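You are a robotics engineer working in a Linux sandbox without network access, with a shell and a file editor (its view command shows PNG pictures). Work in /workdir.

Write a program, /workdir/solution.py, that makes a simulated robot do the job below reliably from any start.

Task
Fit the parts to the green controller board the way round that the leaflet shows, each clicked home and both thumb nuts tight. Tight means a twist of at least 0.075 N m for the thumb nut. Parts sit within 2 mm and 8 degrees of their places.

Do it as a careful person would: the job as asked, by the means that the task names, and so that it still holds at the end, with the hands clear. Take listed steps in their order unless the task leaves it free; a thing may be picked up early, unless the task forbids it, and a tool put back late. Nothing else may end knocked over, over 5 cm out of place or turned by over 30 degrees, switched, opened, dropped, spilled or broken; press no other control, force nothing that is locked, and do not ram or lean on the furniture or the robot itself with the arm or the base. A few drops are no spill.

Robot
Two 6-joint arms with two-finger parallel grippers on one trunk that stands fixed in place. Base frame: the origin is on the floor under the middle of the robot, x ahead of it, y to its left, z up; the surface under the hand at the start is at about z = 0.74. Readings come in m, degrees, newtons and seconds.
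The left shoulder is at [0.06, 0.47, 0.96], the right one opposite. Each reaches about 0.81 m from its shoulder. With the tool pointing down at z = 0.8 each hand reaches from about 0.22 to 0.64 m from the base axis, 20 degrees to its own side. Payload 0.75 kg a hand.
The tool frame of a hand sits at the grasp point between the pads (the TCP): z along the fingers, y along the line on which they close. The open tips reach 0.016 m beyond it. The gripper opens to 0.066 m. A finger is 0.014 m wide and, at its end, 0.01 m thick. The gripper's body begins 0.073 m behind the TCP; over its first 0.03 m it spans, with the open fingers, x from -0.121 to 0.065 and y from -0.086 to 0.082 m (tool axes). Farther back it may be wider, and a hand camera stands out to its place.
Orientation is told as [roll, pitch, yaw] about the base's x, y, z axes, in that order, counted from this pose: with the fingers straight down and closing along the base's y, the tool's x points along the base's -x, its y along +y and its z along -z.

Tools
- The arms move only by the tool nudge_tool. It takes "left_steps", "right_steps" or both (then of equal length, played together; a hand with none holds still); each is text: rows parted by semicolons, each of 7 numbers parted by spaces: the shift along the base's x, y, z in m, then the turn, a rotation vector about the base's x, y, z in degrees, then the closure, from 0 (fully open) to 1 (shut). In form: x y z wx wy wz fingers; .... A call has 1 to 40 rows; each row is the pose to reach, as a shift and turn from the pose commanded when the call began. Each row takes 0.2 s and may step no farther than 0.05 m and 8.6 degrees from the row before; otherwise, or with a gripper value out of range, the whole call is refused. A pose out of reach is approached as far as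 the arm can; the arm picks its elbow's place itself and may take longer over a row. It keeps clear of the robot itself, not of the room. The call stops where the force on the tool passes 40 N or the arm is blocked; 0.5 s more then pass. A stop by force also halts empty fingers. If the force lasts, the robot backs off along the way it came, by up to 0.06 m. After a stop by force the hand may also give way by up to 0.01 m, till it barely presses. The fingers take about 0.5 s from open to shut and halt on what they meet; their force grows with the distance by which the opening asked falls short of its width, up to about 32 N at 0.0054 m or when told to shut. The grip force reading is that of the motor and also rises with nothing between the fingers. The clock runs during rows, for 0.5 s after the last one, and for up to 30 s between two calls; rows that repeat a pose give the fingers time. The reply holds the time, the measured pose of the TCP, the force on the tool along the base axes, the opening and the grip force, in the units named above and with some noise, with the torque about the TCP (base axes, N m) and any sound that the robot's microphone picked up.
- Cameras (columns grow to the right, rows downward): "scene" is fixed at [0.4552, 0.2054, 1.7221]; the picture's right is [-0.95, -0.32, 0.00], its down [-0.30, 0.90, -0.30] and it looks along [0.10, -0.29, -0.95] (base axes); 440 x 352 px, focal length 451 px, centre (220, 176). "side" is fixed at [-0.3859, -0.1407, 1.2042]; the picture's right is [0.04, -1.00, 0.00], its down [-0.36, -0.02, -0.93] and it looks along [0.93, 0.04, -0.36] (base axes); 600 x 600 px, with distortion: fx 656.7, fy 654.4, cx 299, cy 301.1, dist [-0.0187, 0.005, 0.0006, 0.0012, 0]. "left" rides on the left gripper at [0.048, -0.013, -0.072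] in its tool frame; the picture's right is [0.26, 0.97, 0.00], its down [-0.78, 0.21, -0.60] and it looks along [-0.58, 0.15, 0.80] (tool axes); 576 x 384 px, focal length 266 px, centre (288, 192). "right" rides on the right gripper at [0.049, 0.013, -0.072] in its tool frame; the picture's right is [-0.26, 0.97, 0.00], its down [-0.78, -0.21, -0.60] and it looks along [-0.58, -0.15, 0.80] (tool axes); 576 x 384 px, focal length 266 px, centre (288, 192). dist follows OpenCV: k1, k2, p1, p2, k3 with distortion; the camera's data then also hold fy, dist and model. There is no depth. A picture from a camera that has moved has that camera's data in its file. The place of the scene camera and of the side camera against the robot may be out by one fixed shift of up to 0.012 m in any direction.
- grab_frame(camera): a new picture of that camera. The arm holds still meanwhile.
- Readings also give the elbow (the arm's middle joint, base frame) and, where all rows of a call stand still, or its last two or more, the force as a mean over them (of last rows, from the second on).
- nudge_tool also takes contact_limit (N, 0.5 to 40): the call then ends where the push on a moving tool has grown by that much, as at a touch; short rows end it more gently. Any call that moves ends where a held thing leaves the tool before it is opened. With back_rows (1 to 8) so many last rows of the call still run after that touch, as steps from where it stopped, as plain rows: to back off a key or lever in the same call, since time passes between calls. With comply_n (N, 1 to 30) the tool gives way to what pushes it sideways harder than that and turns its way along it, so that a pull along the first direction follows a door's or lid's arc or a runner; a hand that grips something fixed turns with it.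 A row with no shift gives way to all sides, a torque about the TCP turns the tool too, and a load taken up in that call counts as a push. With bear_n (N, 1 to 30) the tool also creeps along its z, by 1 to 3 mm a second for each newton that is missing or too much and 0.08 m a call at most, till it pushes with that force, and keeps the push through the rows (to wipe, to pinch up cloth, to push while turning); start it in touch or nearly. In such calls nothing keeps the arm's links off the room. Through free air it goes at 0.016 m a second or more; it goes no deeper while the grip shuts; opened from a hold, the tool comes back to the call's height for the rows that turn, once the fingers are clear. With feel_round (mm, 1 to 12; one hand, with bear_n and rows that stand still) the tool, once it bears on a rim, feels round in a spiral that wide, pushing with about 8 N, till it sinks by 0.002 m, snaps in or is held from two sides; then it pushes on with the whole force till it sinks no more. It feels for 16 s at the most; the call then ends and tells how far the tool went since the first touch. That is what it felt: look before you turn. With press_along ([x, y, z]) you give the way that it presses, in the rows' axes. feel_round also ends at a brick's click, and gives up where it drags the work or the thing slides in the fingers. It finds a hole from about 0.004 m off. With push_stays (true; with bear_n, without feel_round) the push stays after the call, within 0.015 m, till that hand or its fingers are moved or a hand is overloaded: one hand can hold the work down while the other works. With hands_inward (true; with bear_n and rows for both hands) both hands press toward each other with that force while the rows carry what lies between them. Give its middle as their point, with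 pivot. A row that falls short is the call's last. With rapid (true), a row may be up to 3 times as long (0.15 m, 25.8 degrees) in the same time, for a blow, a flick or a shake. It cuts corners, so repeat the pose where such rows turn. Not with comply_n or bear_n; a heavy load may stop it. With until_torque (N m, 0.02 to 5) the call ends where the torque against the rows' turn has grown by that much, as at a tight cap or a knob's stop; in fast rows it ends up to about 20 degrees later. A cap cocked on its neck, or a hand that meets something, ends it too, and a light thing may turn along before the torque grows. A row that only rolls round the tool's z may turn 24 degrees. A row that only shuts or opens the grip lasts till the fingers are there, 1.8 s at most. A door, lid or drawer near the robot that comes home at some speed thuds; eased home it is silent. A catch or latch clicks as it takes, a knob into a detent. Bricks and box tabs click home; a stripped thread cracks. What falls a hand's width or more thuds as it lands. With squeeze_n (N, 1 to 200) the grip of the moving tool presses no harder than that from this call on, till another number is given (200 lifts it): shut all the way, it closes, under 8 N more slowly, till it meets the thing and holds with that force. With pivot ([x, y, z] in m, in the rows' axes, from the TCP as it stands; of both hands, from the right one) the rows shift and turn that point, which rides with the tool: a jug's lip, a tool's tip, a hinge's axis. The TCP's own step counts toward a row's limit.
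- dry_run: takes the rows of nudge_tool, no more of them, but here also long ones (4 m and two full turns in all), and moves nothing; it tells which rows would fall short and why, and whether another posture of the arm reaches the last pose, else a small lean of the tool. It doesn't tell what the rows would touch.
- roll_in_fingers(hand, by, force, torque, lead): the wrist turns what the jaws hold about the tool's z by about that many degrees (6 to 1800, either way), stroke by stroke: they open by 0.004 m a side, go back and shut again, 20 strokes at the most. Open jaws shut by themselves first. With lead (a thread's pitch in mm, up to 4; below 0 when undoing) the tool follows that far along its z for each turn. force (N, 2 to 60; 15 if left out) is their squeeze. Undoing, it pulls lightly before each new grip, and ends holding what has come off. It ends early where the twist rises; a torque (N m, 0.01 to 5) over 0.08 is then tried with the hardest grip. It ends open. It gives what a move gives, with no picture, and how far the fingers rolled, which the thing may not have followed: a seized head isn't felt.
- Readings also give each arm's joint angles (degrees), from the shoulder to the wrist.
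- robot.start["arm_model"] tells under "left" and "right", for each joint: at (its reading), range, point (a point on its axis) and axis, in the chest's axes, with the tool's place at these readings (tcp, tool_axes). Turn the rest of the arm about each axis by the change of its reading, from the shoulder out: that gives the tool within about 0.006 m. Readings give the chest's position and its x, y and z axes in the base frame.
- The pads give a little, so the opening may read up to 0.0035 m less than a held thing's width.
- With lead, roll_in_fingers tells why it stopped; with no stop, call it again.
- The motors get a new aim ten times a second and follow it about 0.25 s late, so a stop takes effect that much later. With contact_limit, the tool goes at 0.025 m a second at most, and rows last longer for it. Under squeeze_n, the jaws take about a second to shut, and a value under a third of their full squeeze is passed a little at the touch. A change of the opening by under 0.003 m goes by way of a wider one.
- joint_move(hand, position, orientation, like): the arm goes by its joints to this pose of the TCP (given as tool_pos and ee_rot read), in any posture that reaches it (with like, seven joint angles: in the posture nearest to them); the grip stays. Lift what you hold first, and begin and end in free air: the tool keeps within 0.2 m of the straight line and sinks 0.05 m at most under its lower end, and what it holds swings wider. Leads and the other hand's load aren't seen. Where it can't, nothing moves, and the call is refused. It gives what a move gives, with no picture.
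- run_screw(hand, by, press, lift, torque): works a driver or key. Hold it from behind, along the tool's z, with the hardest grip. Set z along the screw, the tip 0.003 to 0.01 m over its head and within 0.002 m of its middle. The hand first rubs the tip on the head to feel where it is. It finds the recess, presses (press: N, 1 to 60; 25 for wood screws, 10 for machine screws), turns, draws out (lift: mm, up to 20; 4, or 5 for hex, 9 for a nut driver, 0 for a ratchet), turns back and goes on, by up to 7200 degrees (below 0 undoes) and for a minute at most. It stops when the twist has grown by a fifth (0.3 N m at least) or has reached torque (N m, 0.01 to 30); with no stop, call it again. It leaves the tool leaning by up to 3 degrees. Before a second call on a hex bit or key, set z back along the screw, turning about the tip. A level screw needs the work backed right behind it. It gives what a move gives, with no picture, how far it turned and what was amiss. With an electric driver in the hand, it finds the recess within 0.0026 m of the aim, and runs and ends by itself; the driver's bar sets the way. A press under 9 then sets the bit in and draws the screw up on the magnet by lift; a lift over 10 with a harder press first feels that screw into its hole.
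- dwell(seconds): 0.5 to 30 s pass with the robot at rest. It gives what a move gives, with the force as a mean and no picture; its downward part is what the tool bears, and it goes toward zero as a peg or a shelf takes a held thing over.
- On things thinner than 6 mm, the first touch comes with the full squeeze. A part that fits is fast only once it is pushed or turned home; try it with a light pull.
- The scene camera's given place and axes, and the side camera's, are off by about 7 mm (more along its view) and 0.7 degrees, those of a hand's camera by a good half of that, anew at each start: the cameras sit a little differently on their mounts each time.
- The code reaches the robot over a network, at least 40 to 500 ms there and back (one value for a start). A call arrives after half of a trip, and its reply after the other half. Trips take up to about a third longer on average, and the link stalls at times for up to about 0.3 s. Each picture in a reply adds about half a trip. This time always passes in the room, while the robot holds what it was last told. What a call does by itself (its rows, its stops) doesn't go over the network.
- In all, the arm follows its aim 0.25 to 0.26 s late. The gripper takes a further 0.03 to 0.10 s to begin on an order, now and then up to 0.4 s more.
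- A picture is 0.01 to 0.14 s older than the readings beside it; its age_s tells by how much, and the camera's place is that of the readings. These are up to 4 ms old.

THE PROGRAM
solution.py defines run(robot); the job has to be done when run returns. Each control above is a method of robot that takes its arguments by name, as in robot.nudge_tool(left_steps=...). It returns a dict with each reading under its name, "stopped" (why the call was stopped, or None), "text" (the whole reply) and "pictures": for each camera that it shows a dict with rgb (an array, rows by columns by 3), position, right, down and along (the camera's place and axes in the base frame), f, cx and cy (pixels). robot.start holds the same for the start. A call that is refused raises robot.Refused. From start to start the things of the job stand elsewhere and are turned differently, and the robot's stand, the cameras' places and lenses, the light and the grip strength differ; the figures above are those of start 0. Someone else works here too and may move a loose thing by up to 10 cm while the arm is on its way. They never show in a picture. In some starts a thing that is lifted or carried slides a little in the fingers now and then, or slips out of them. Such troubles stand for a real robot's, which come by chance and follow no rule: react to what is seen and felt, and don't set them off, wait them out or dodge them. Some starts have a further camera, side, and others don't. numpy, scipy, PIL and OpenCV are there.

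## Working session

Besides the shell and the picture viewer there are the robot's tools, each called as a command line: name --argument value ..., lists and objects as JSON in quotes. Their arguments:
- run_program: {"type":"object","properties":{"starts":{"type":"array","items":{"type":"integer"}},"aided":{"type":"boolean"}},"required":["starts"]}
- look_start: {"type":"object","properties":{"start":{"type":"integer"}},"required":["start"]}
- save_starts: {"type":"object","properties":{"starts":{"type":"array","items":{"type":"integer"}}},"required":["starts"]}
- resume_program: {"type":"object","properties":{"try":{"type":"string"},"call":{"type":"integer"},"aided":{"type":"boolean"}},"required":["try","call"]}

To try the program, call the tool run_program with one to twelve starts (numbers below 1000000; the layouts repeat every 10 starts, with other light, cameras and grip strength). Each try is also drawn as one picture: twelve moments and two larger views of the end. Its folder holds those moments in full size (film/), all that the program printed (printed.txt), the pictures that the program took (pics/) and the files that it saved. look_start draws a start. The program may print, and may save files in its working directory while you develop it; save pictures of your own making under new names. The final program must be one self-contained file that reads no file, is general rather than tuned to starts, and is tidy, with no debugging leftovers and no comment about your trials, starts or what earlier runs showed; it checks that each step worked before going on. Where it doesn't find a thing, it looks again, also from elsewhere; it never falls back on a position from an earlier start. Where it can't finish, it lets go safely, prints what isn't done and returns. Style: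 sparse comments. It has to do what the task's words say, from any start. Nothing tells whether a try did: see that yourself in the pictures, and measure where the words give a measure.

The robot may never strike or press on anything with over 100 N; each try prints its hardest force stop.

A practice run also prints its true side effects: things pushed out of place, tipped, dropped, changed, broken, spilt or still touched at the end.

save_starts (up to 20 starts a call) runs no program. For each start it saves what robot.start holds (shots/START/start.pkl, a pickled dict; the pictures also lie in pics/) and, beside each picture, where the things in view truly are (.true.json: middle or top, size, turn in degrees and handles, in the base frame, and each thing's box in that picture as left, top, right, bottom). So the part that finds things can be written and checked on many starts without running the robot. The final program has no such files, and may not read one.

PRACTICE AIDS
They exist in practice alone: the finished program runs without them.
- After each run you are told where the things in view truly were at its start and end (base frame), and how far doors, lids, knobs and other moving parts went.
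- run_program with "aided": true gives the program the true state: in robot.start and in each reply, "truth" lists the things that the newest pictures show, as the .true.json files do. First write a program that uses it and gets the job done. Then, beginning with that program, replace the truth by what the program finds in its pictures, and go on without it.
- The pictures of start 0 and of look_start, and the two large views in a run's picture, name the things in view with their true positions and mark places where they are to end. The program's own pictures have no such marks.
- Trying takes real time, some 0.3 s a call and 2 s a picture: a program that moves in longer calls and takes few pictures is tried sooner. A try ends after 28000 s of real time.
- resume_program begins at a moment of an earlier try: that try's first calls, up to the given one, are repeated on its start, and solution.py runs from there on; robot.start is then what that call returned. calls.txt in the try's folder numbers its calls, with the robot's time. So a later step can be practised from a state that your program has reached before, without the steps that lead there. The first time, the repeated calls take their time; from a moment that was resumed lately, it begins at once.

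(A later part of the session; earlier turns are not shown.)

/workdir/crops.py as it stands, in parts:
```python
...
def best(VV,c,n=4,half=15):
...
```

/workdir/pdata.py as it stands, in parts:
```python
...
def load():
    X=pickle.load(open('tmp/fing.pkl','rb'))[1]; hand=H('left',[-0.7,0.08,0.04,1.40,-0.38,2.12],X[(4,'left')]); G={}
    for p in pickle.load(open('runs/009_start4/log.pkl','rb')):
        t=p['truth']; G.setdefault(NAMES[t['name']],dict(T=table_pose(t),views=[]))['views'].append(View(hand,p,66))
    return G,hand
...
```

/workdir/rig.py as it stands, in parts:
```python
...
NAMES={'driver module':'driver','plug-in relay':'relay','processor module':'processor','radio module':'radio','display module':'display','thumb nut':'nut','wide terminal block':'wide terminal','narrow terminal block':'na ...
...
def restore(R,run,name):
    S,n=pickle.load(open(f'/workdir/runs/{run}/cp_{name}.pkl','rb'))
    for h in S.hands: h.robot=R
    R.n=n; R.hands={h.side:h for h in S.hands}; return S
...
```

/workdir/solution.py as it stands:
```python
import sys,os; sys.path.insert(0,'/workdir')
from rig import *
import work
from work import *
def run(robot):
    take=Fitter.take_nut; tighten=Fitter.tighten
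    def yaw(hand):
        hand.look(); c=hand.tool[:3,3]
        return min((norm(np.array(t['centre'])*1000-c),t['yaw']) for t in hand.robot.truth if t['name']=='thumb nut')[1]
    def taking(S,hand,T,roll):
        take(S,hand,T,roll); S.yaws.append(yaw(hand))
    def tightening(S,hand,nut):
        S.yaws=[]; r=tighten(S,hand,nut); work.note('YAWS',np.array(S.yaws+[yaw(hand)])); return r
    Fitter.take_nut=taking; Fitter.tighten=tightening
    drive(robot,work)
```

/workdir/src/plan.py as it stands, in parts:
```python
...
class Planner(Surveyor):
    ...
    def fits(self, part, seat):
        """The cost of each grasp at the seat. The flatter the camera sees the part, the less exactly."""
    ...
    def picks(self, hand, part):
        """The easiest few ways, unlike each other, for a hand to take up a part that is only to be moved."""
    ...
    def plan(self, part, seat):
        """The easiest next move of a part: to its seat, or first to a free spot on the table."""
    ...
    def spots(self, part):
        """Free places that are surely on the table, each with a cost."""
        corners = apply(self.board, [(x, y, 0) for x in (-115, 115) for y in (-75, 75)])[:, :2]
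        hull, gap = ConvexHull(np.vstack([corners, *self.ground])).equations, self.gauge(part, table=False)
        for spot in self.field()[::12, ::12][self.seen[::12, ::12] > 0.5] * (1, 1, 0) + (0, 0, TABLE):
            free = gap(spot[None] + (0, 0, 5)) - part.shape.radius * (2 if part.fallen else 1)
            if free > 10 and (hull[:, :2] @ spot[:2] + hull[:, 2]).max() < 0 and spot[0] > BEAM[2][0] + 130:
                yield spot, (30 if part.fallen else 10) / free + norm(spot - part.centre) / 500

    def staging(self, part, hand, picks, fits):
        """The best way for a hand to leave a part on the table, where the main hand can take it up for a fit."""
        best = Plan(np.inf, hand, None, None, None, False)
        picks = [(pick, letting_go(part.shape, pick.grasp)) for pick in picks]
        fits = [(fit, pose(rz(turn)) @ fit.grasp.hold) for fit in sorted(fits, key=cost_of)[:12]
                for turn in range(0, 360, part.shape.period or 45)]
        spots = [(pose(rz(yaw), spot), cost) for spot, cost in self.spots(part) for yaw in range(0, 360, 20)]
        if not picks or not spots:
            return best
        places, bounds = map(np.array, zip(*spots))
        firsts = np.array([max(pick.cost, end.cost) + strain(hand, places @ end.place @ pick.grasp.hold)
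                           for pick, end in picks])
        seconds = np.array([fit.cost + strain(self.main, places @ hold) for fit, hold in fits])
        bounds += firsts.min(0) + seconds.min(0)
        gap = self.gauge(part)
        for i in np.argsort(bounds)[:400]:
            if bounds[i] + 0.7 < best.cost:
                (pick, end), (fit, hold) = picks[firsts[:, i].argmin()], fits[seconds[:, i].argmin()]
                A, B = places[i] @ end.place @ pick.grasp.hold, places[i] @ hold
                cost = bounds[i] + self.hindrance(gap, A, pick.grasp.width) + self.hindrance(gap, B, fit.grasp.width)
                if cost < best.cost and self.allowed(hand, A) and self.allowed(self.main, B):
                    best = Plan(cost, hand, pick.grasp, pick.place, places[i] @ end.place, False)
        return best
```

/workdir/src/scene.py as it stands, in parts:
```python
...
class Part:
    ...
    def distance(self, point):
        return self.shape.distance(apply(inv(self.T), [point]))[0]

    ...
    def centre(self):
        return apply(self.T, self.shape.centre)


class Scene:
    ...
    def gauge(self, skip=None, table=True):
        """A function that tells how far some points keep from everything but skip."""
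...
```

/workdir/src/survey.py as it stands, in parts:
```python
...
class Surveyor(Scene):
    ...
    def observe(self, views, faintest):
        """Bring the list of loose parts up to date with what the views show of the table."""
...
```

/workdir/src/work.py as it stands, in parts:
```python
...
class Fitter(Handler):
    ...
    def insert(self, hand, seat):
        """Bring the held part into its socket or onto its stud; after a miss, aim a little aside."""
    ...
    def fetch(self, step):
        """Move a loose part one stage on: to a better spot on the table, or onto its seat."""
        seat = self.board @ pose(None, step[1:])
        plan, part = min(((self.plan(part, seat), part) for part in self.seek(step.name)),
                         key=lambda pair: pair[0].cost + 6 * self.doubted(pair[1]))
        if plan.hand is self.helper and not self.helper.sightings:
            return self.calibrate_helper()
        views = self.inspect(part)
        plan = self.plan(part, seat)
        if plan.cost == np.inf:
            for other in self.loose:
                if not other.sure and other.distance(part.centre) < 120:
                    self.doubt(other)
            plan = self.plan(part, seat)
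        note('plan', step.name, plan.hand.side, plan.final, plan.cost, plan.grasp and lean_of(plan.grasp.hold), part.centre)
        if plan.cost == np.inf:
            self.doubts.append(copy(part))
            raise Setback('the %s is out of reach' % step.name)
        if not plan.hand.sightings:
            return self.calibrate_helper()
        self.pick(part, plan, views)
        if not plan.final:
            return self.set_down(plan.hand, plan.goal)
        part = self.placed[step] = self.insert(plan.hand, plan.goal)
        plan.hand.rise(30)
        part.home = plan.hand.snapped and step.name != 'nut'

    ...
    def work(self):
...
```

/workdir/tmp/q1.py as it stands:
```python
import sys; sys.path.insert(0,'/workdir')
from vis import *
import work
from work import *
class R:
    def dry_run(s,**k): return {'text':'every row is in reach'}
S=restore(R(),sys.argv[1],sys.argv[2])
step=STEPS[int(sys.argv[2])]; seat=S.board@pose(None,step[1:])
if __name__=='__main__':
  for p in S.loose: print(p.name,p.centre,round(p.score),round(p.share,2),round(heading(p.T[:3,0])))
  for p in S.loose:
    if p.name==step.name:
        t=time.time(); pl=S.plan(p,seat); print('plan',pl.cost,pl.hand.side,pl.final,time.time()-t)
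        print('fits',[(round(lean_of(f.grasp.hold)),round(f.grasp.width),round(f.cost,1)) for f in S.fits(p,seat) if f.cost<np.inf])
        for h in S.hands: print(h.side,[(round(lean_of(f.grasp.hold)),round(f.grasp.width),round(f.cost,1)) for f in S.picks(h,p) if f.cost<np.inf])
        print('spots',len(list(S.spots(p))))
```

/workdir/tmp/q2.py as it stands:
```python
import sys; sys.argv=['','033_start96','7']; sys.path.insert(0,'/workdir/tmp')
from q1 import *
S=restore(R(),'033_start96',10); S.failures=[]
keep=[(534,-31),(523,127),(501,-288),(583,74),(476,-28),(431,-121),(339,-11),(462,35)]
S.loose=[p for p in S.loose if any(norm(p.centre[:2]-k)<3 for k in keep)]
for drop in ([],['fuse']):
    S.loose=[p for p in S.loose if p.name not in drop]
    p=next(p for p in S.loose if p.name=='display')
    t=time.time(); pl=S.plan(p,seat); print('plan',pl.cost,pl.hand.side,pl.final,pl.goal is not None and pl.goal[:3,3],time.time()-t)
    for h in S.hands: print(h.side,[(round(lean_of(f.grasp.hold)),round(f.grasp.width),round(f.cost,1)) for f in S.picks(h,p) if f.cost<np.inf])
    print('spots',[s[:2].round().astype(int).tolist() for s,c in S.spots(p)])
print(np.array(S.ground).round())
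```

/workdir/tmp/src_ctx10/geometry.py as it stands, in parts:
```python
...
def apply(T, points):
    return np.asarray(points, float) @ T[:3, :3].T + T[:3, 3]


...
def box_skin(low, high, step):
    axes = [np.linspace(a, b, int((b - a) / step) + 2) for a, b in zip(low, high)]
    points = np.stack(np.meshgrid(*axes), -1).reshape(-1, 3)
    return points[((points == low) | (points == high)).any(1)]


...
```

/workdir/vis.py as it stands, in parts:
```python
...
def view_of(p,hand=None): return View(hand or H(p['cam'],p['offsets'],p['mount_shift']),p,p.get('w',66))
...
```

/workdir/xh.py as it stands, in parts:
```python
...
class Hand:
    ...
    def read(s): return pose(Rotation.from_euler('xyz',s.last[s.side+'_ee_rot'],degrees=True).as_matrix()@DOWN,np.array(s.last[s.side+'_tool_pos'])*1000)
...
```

```bash
cd /workdir && python - <<'E'
def sub(f,a,b,n=1):
    s=open(f).read(); assert s.count(a)==n,(f,a,s.count(a)); open(f,'w').write(s.replace(a,b))
sub('src/work.py',"if not other.sure and other.distance(part.centre) < 120:","if not other.sure and other.share < 0.5 and other.distance(part.centre) < 120:")
sub('src/plan.py',"""            free = gap(spot[None] + (0, 0, 5)) - part.shape.radius * (2 if part.fallen else 1)
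""","""            free = gap(spot[None] + (0, 0, 5)) - (2 * part.shape.radius if part.fallen else part.shape.high[1])
""")
sub('src/plan.py',"""        gap = self.gauge(part)
        for i in np.argsort(bounds)[:400]:
            if bounds[i] + 0.7 < best.cost:
                (pick, end), (fit, hold) = picks[firsts[:, i].argmin()], fits[seconds[:, i].argmin()]
""","""        gap, beside = self.gauge(part), self.gauge(part, table=False)
        outline = box_skin(*part.box[1:], 10)
        for i in np.argsort(bounds)[:600]:
            if bounds[i] + 0.7 < best.cost and beside(apply(places[i], outline)) > 12:
                (pick, end), (fit, hold) = picks[firsts[:, i].argmin()], fits[seconds[:, i].argmin()]
""")
sub('src/plan.py',"yield spot, (30 if part.fallen else 10) / free","yield spot, (30 if part.fallen else 15) / free")
E
cat > tmp/o2.py <<'E'
"""replays the survey of runs with the present code and compares with the truth"""
import sys,glob; sys.path.insert(0,'/workdir')
from vis import *
import work, survey
from work import *
class R:
    def dry_run(s,**k): return {'text':'every row is in reach'}
for d in sorted(sum([glob.glob(f'/workdir/runs/{a}*') for a in sys.argv[1:]],[])):
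    run=d.split('/')[-1]; S=restore(R(),run,0); L=load(run); ps=[p for p in L['log'] if p['tag']=='survey']
    S.loose=[]; S.seen=0; S.ground=[]; t=time.time(); S.observe([view_of(p) for p in ps],0.2); t=time.time()-t
    tr=[(NAMES[t['name']],np.array(t['centre'])*1000) for t in ps[-1]['truth'] if t['name'] in NAMES]
    miss=[n+str(c[:2].round().astype(int)) for n,c in tr if not any(p.name==n and norm((p.centre-c)[:2])<25 for p in S.loose)]
    ph=['%s%s %.2f/%.2f'%(p.name,p.centre[:2].round().astype(int),p.score/p.shape.radius**2,p.share) for p in S.loose if not any(p.name==n and norm((p.centre-c)[:2])<25 for n,c in tr)]
    print(run,'%.0fs'%t,'sure',sum(p.sure for p in S.loose),'miss',miss,'false',ph,flush=True)
E
(python tmp/o2.py 032 > tmp/a.out 2>&1 &  python tmp/o2.py 033 > tmp/b.out 2>&1; wait); cat tmp/a.out tmp/b.out
```

```text
Traceback (most recent call last):
  File "/workdir/tmp/o2.py", line 10, in <module>
    S.loose=[]; S.seen=0; S.ground=[]; t=time.time(); S.observe([view_of(p) for p in ps],0.2); t=time.time()-t
                                                      ~~~~~~~~~^^^^^^^^^^^^^^^^^^^^^^^^^^^^^^
  File "/workdir/src/survey.py", line 184, in observe
    points, kinds = self.field(), upright(names) + lying(sorted(self.upset.intersection(names)))
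                                                                ^^^^^^^^^^
AttributeError: 'Fitter' object has no attribute 'upset'
033_start103 15s sure 11 miss ['relay[ 193 -320]'] false []
033_start113 14s sure 12 miss ['relay[ 193 -320]'] false []
033_start90 16s sure 10 miss [] false []
033_start91 15s sure 12 miss ['knob[ 324 -194]'] false ['knob[ 217 -257] 0.17/0.59']
033_start92 14s sure 11 miss ['relay[ 314 -151]'] false ['knob[ 343 -100] 0.12/0.49']
033_start93 21s sure 12 miss ['relay[ 193 -320]'] false ['relay[266  16] 0.44/0.38']
033_start94 12s sure 11 miss ['driver[318  97]', 'driver[319 344]'] false []
033_start95 13s sure 12 miss ['driver[298 375]'] false []
033_start96 19s sure 6 miss [] false []
033_start97 12s sure 11 miss ['driver[306 228]', 'knob[308 115]'] false ['knob[309 225] 0.14/0.51']
033_start98 18s sure 10 miss ['nut[326 -49]'] false ['knob[ 227 -297] 0.25/0.72']
033_start99 19s sure 12 miss ['radio[309 -73]'] false ['knob[ 265 -221] 0.19/0.64']
```

```bash
cd /workdir && python tmp/q2.py 2>&1 | grep plan; sed -i 's/^for drop in .*/S.ground+=[np.array(g,float) for g in [(285,-151),(406,-36),(646,133),(492,80),(450,-335)]]\n&/' tmp/q2.py;  python tmp/q2.py 2>&1 | grep plan; cat tmp/p1.py
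```

```text
plan 16.822657038099777 left False [443.4  -61.88 740.  ] 1.4049816131591797
plan 16.61070732564751 left False [443.4  -61.88 740.  ] 1.3589763641357422
plan 16.231480919560084 left False [ 308.24 -164.5   740.  ] 1.6064279079437256
plan 16.199613885599245 left False [ 324.91 -113.49  740.  ] 1.653416395187378
import sys; sys.path.insert(0,'/workdir'); sys.path.insert(0,'/workdir/tmp')
from vis import *
from plan import *
from lay import things
B={0:(513,-227,-135),1:(513,-227,-135),2:(513,-227,-135),3:(477.6,-191.4,-135),4:(523,202.8,-90),5:(523,202.8,-90),6:(583.7,-156,-135),7:(523,202.8,-90),8:(513,-227,-135),9:(548,-191,-135)}
SEATS=[('driver',-84,47,2.5),('driver',-44,47,2.5),('driver',-4,47,2.5),('relay',42,47,2.5),('relay',88,47,2.5),('processor',-72,2,2.5),('radio',-16,2,2.5),('display',62,-2,2.5),('nut',29,-2,17),('nut',95,-2,17),('wide terminal',-82,-48,0),('narrow terminal',-34,-48,0),('fuse',18,-48,0),('knob',78,-48,7)]
class R:
    start=pickle.load(open('/workdir/shots/0/start.pkl','rb'))
    def dry_run(**k): R.dry+=1; return {'text':''}
    dry=0
def scene(s):
    S=Planner(R); S.board=pose(rz(B[s][2]),(*B[s][:2],762.0)); S.main,S.helper=S.hands[::1 if B[s][2]>-100 else -1]
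    for t in things(s):
        if t['name']=='controller leaflet':
            c=np.array(t['centre'])*1000; S.leaflet=(pose(rz(t['yaw']),c)@pose(LEAFLET_LEAN,(0,-96.5,-133)),(-225,0,0),(225,100,300))
        elif t['name'] in NAMES: S.loose.append(Part(NAMES[t['name']],table_pose(t)))
    if S.leaflet is None: S.leaflet=(S.board@leaflet_frame(90,0),(-225,0,0),(225,100,300))
    S.ground=[p.centre[:2] for p in S.loose]; S.seen=np.ones(FIELD.shape[:2]); return S
if __name__=='__main__':
  for s in map(int,sys.argv[1:]):
    S=scene(s); t0=time.time(); out=[]
    for name,*p in SEATS:
        seat=S.board@pose(None,p)
        for k in range(3):
            c=[(S.plan(q,seat),q) for q in S.loose if q.name==name]
            if not c: out.append(name+' absent'); break
            pl,q=min(c,key=lambda c:c[0].cost)
            out.append('%s%s:%.1f/%d%s'%('' if pl.final else pl.hand.side[0].upper()+'>',name[:3],pl.cost,lean_of(pl.grasp.hold) if pl.grasp else 0,' @%s'%q.centre[:2].round() if pl.cost>20 else ''))
            if pl.cost==np.inf: S.loose.remove(q); break
            q.T=pl.goal
            if pl.final: S.loose.remove(q); S.placed[len(S.placed)]=q; break
    print(s,'%.0fs'%(time.time()-t0),' '.join(out),R.dry,flush=True)
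```

```bash
cd /workdir && (python tmp/p1.py 0 1 2 3 4 > tmp/a.out 2>&1 & python tmp/p1.py 5 6 7 8 9 > tmp/b.out 2>&1; wait); cat tmp/a.out tmp/b.out; cp tmp/solution_dev.py solution.py; cat solution.py
```

```text
0 18s dri:2.1/-24 dri:1.1/0 R>dri:8.9/29 dri:0.7/-12 rel:0.5/-6 rel:0.9/-6 L>pro:20.7/45 @[626.  21.] pro:0.9/-6 rad:0.6/-6 dis:1.2/0 nut:0.5/0 R>nut:11.8/45 nut:0.5/0 wid:0.7/3 nar:0.5/-6 R>fus:8.9/36 fus:0.5/-6 kno:0.7/-6 2
1 20s dri:2.0/-18 dri:2.7/12 R>dri:13.1/51 dri:0.8/3 rel:0.5/-6 rel:1.0/-6 pro:1.0/-6 R>rad:15.1/36 rad:0.7/3 dis:1.0/-6 nut:0.5/0 R>nut:11.4/45 nut:0.5/0 L>wid:11.0/9 wid:0.6/3 nar:0.5/-6 fus:0.4/-6 kno:0.7/-6 2
2 32s dri:0.9/-12 dri:5.7/29 R>dri:13.1/39 dri:0.3/-6 rel:0.5/-6 rel:0.6/-6 L>pro:14.2/29 pro:0.9/6 rad:0.7/-6 dis:1.1/-6 R>nut:8.6/24 nut:0.5/0 R>nut:10.3/39 nut:0.5/0 wid:0.9/3 nar:0.5/-6 fus:2.3/-29 kno:0.8/0 15
3 11s dri:0.7/-6 dri:2.7/-24 L>dri:11.6/0 dri:0.4/-6 rel:0.7/0 rel:8.6/-29 R>pro:21.6/42 @[651. -75.] pro:0.7/0 rad:1.1/-6 dis:0.9/-6 nut:0.5/0 nut:0.8/0 wid:0.7/0 nar:0.5/-6 fus:0.5/-6 kno:1.4/-18 60
4 5s dri:0.6/-6 dri:0.6/-6 dri:0.7/-6 rel:1.0/-12 L>rel:10.8/42 rel:1.1/-18 pro:0.8/-6 rad:0.7/-6 dis:1.1/0 nut:0.6/0 nut:1.0/3 wid:0.6/-6 nar:0.5/-6 fus:0.5/-6 kno:0.6/-6 70
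5 10s dri:0.6/-6 dri:0.7/-6 dri:0.8/-6 rel:2.8/-24 L>rel:7.5/12 rel:1.4/-18 pro:0.7/-6 rad:0.8/-6 dis:1.0/0 nut:0.6/0 nut:7.1/-6 wid:0.5/-6 nar:0.4/-6 fus:0.4/-6 kno:0.6/-6 1
6 32s dri:6.7/-36 L>dri:14.1/21 dri:2.6/-24 L>dri:14.4/33 dri:1.5/-12 rel:0.6/-12 rel:0.8/-6 R>pro:12.3/9 pro:5.0/29 rad:1.4/-18 L>dis:16.3/36 dis:0.9/-6 R>nut:8.7/21 nut:0.8/3 L>nut:16.3/3 nut:1.0/3 R>wid:10.3/9 wid:3.9/-29 R>nar:7.5/21 nar:1.3/-18 fus:0.8/-12 kno:0.7/-6 3
7 9s dri:0.6/-6 dri:0.7/-6 dri:0.7/-6 rel:0.7/-6 rel:1.7/-24 pro:0.6/-6 rad:0.7/-6 dis:1.2/0 nut:0.6/0 L>nut:9.6/26 nut:1.0/3 wid:0.6/-6 nar:0.6/-6 fus:0.4/-6 kno:0.6/-6 22
8 10s dri:1.9/-24 dri:4.5/-29 R>dri:13.5/42 dri:0.4/-6 rel:0.5/-6 rel:0.8/-6 R>pro:14.5/36 pro:0.9/3 L>rad:11.9/6 rad:0.6/-6 dis:1.0/-6 nut:0.5/0 nut:0.5/0 wid:0.9/-12 R>nar:9.4/42 nar:0.4/-6 fus:0.6/-6 kno:0.8/-6 23
9 12s dri:1.5/-24 dri:0.8/-12 L>dri:11.9/14 dri:0.4/-6 rel:0.5/-6 R>rel:16.1/33 rel:0.4/-6 L>pro:17.2/26 pro:1.7/-18 rad:0.9/-6 L>dis:13.9/21 dis:1.0/-6 nut:0.5/0 nut:0.5/0 wid:1.6/-18 nar:0.7/6 fus:0.4/-6 kno:0.8/0 26
import sys,os; sys.path.insert(0,'/workdir')
from rig import *
import work
def run(robot): drive(robot,work)
```

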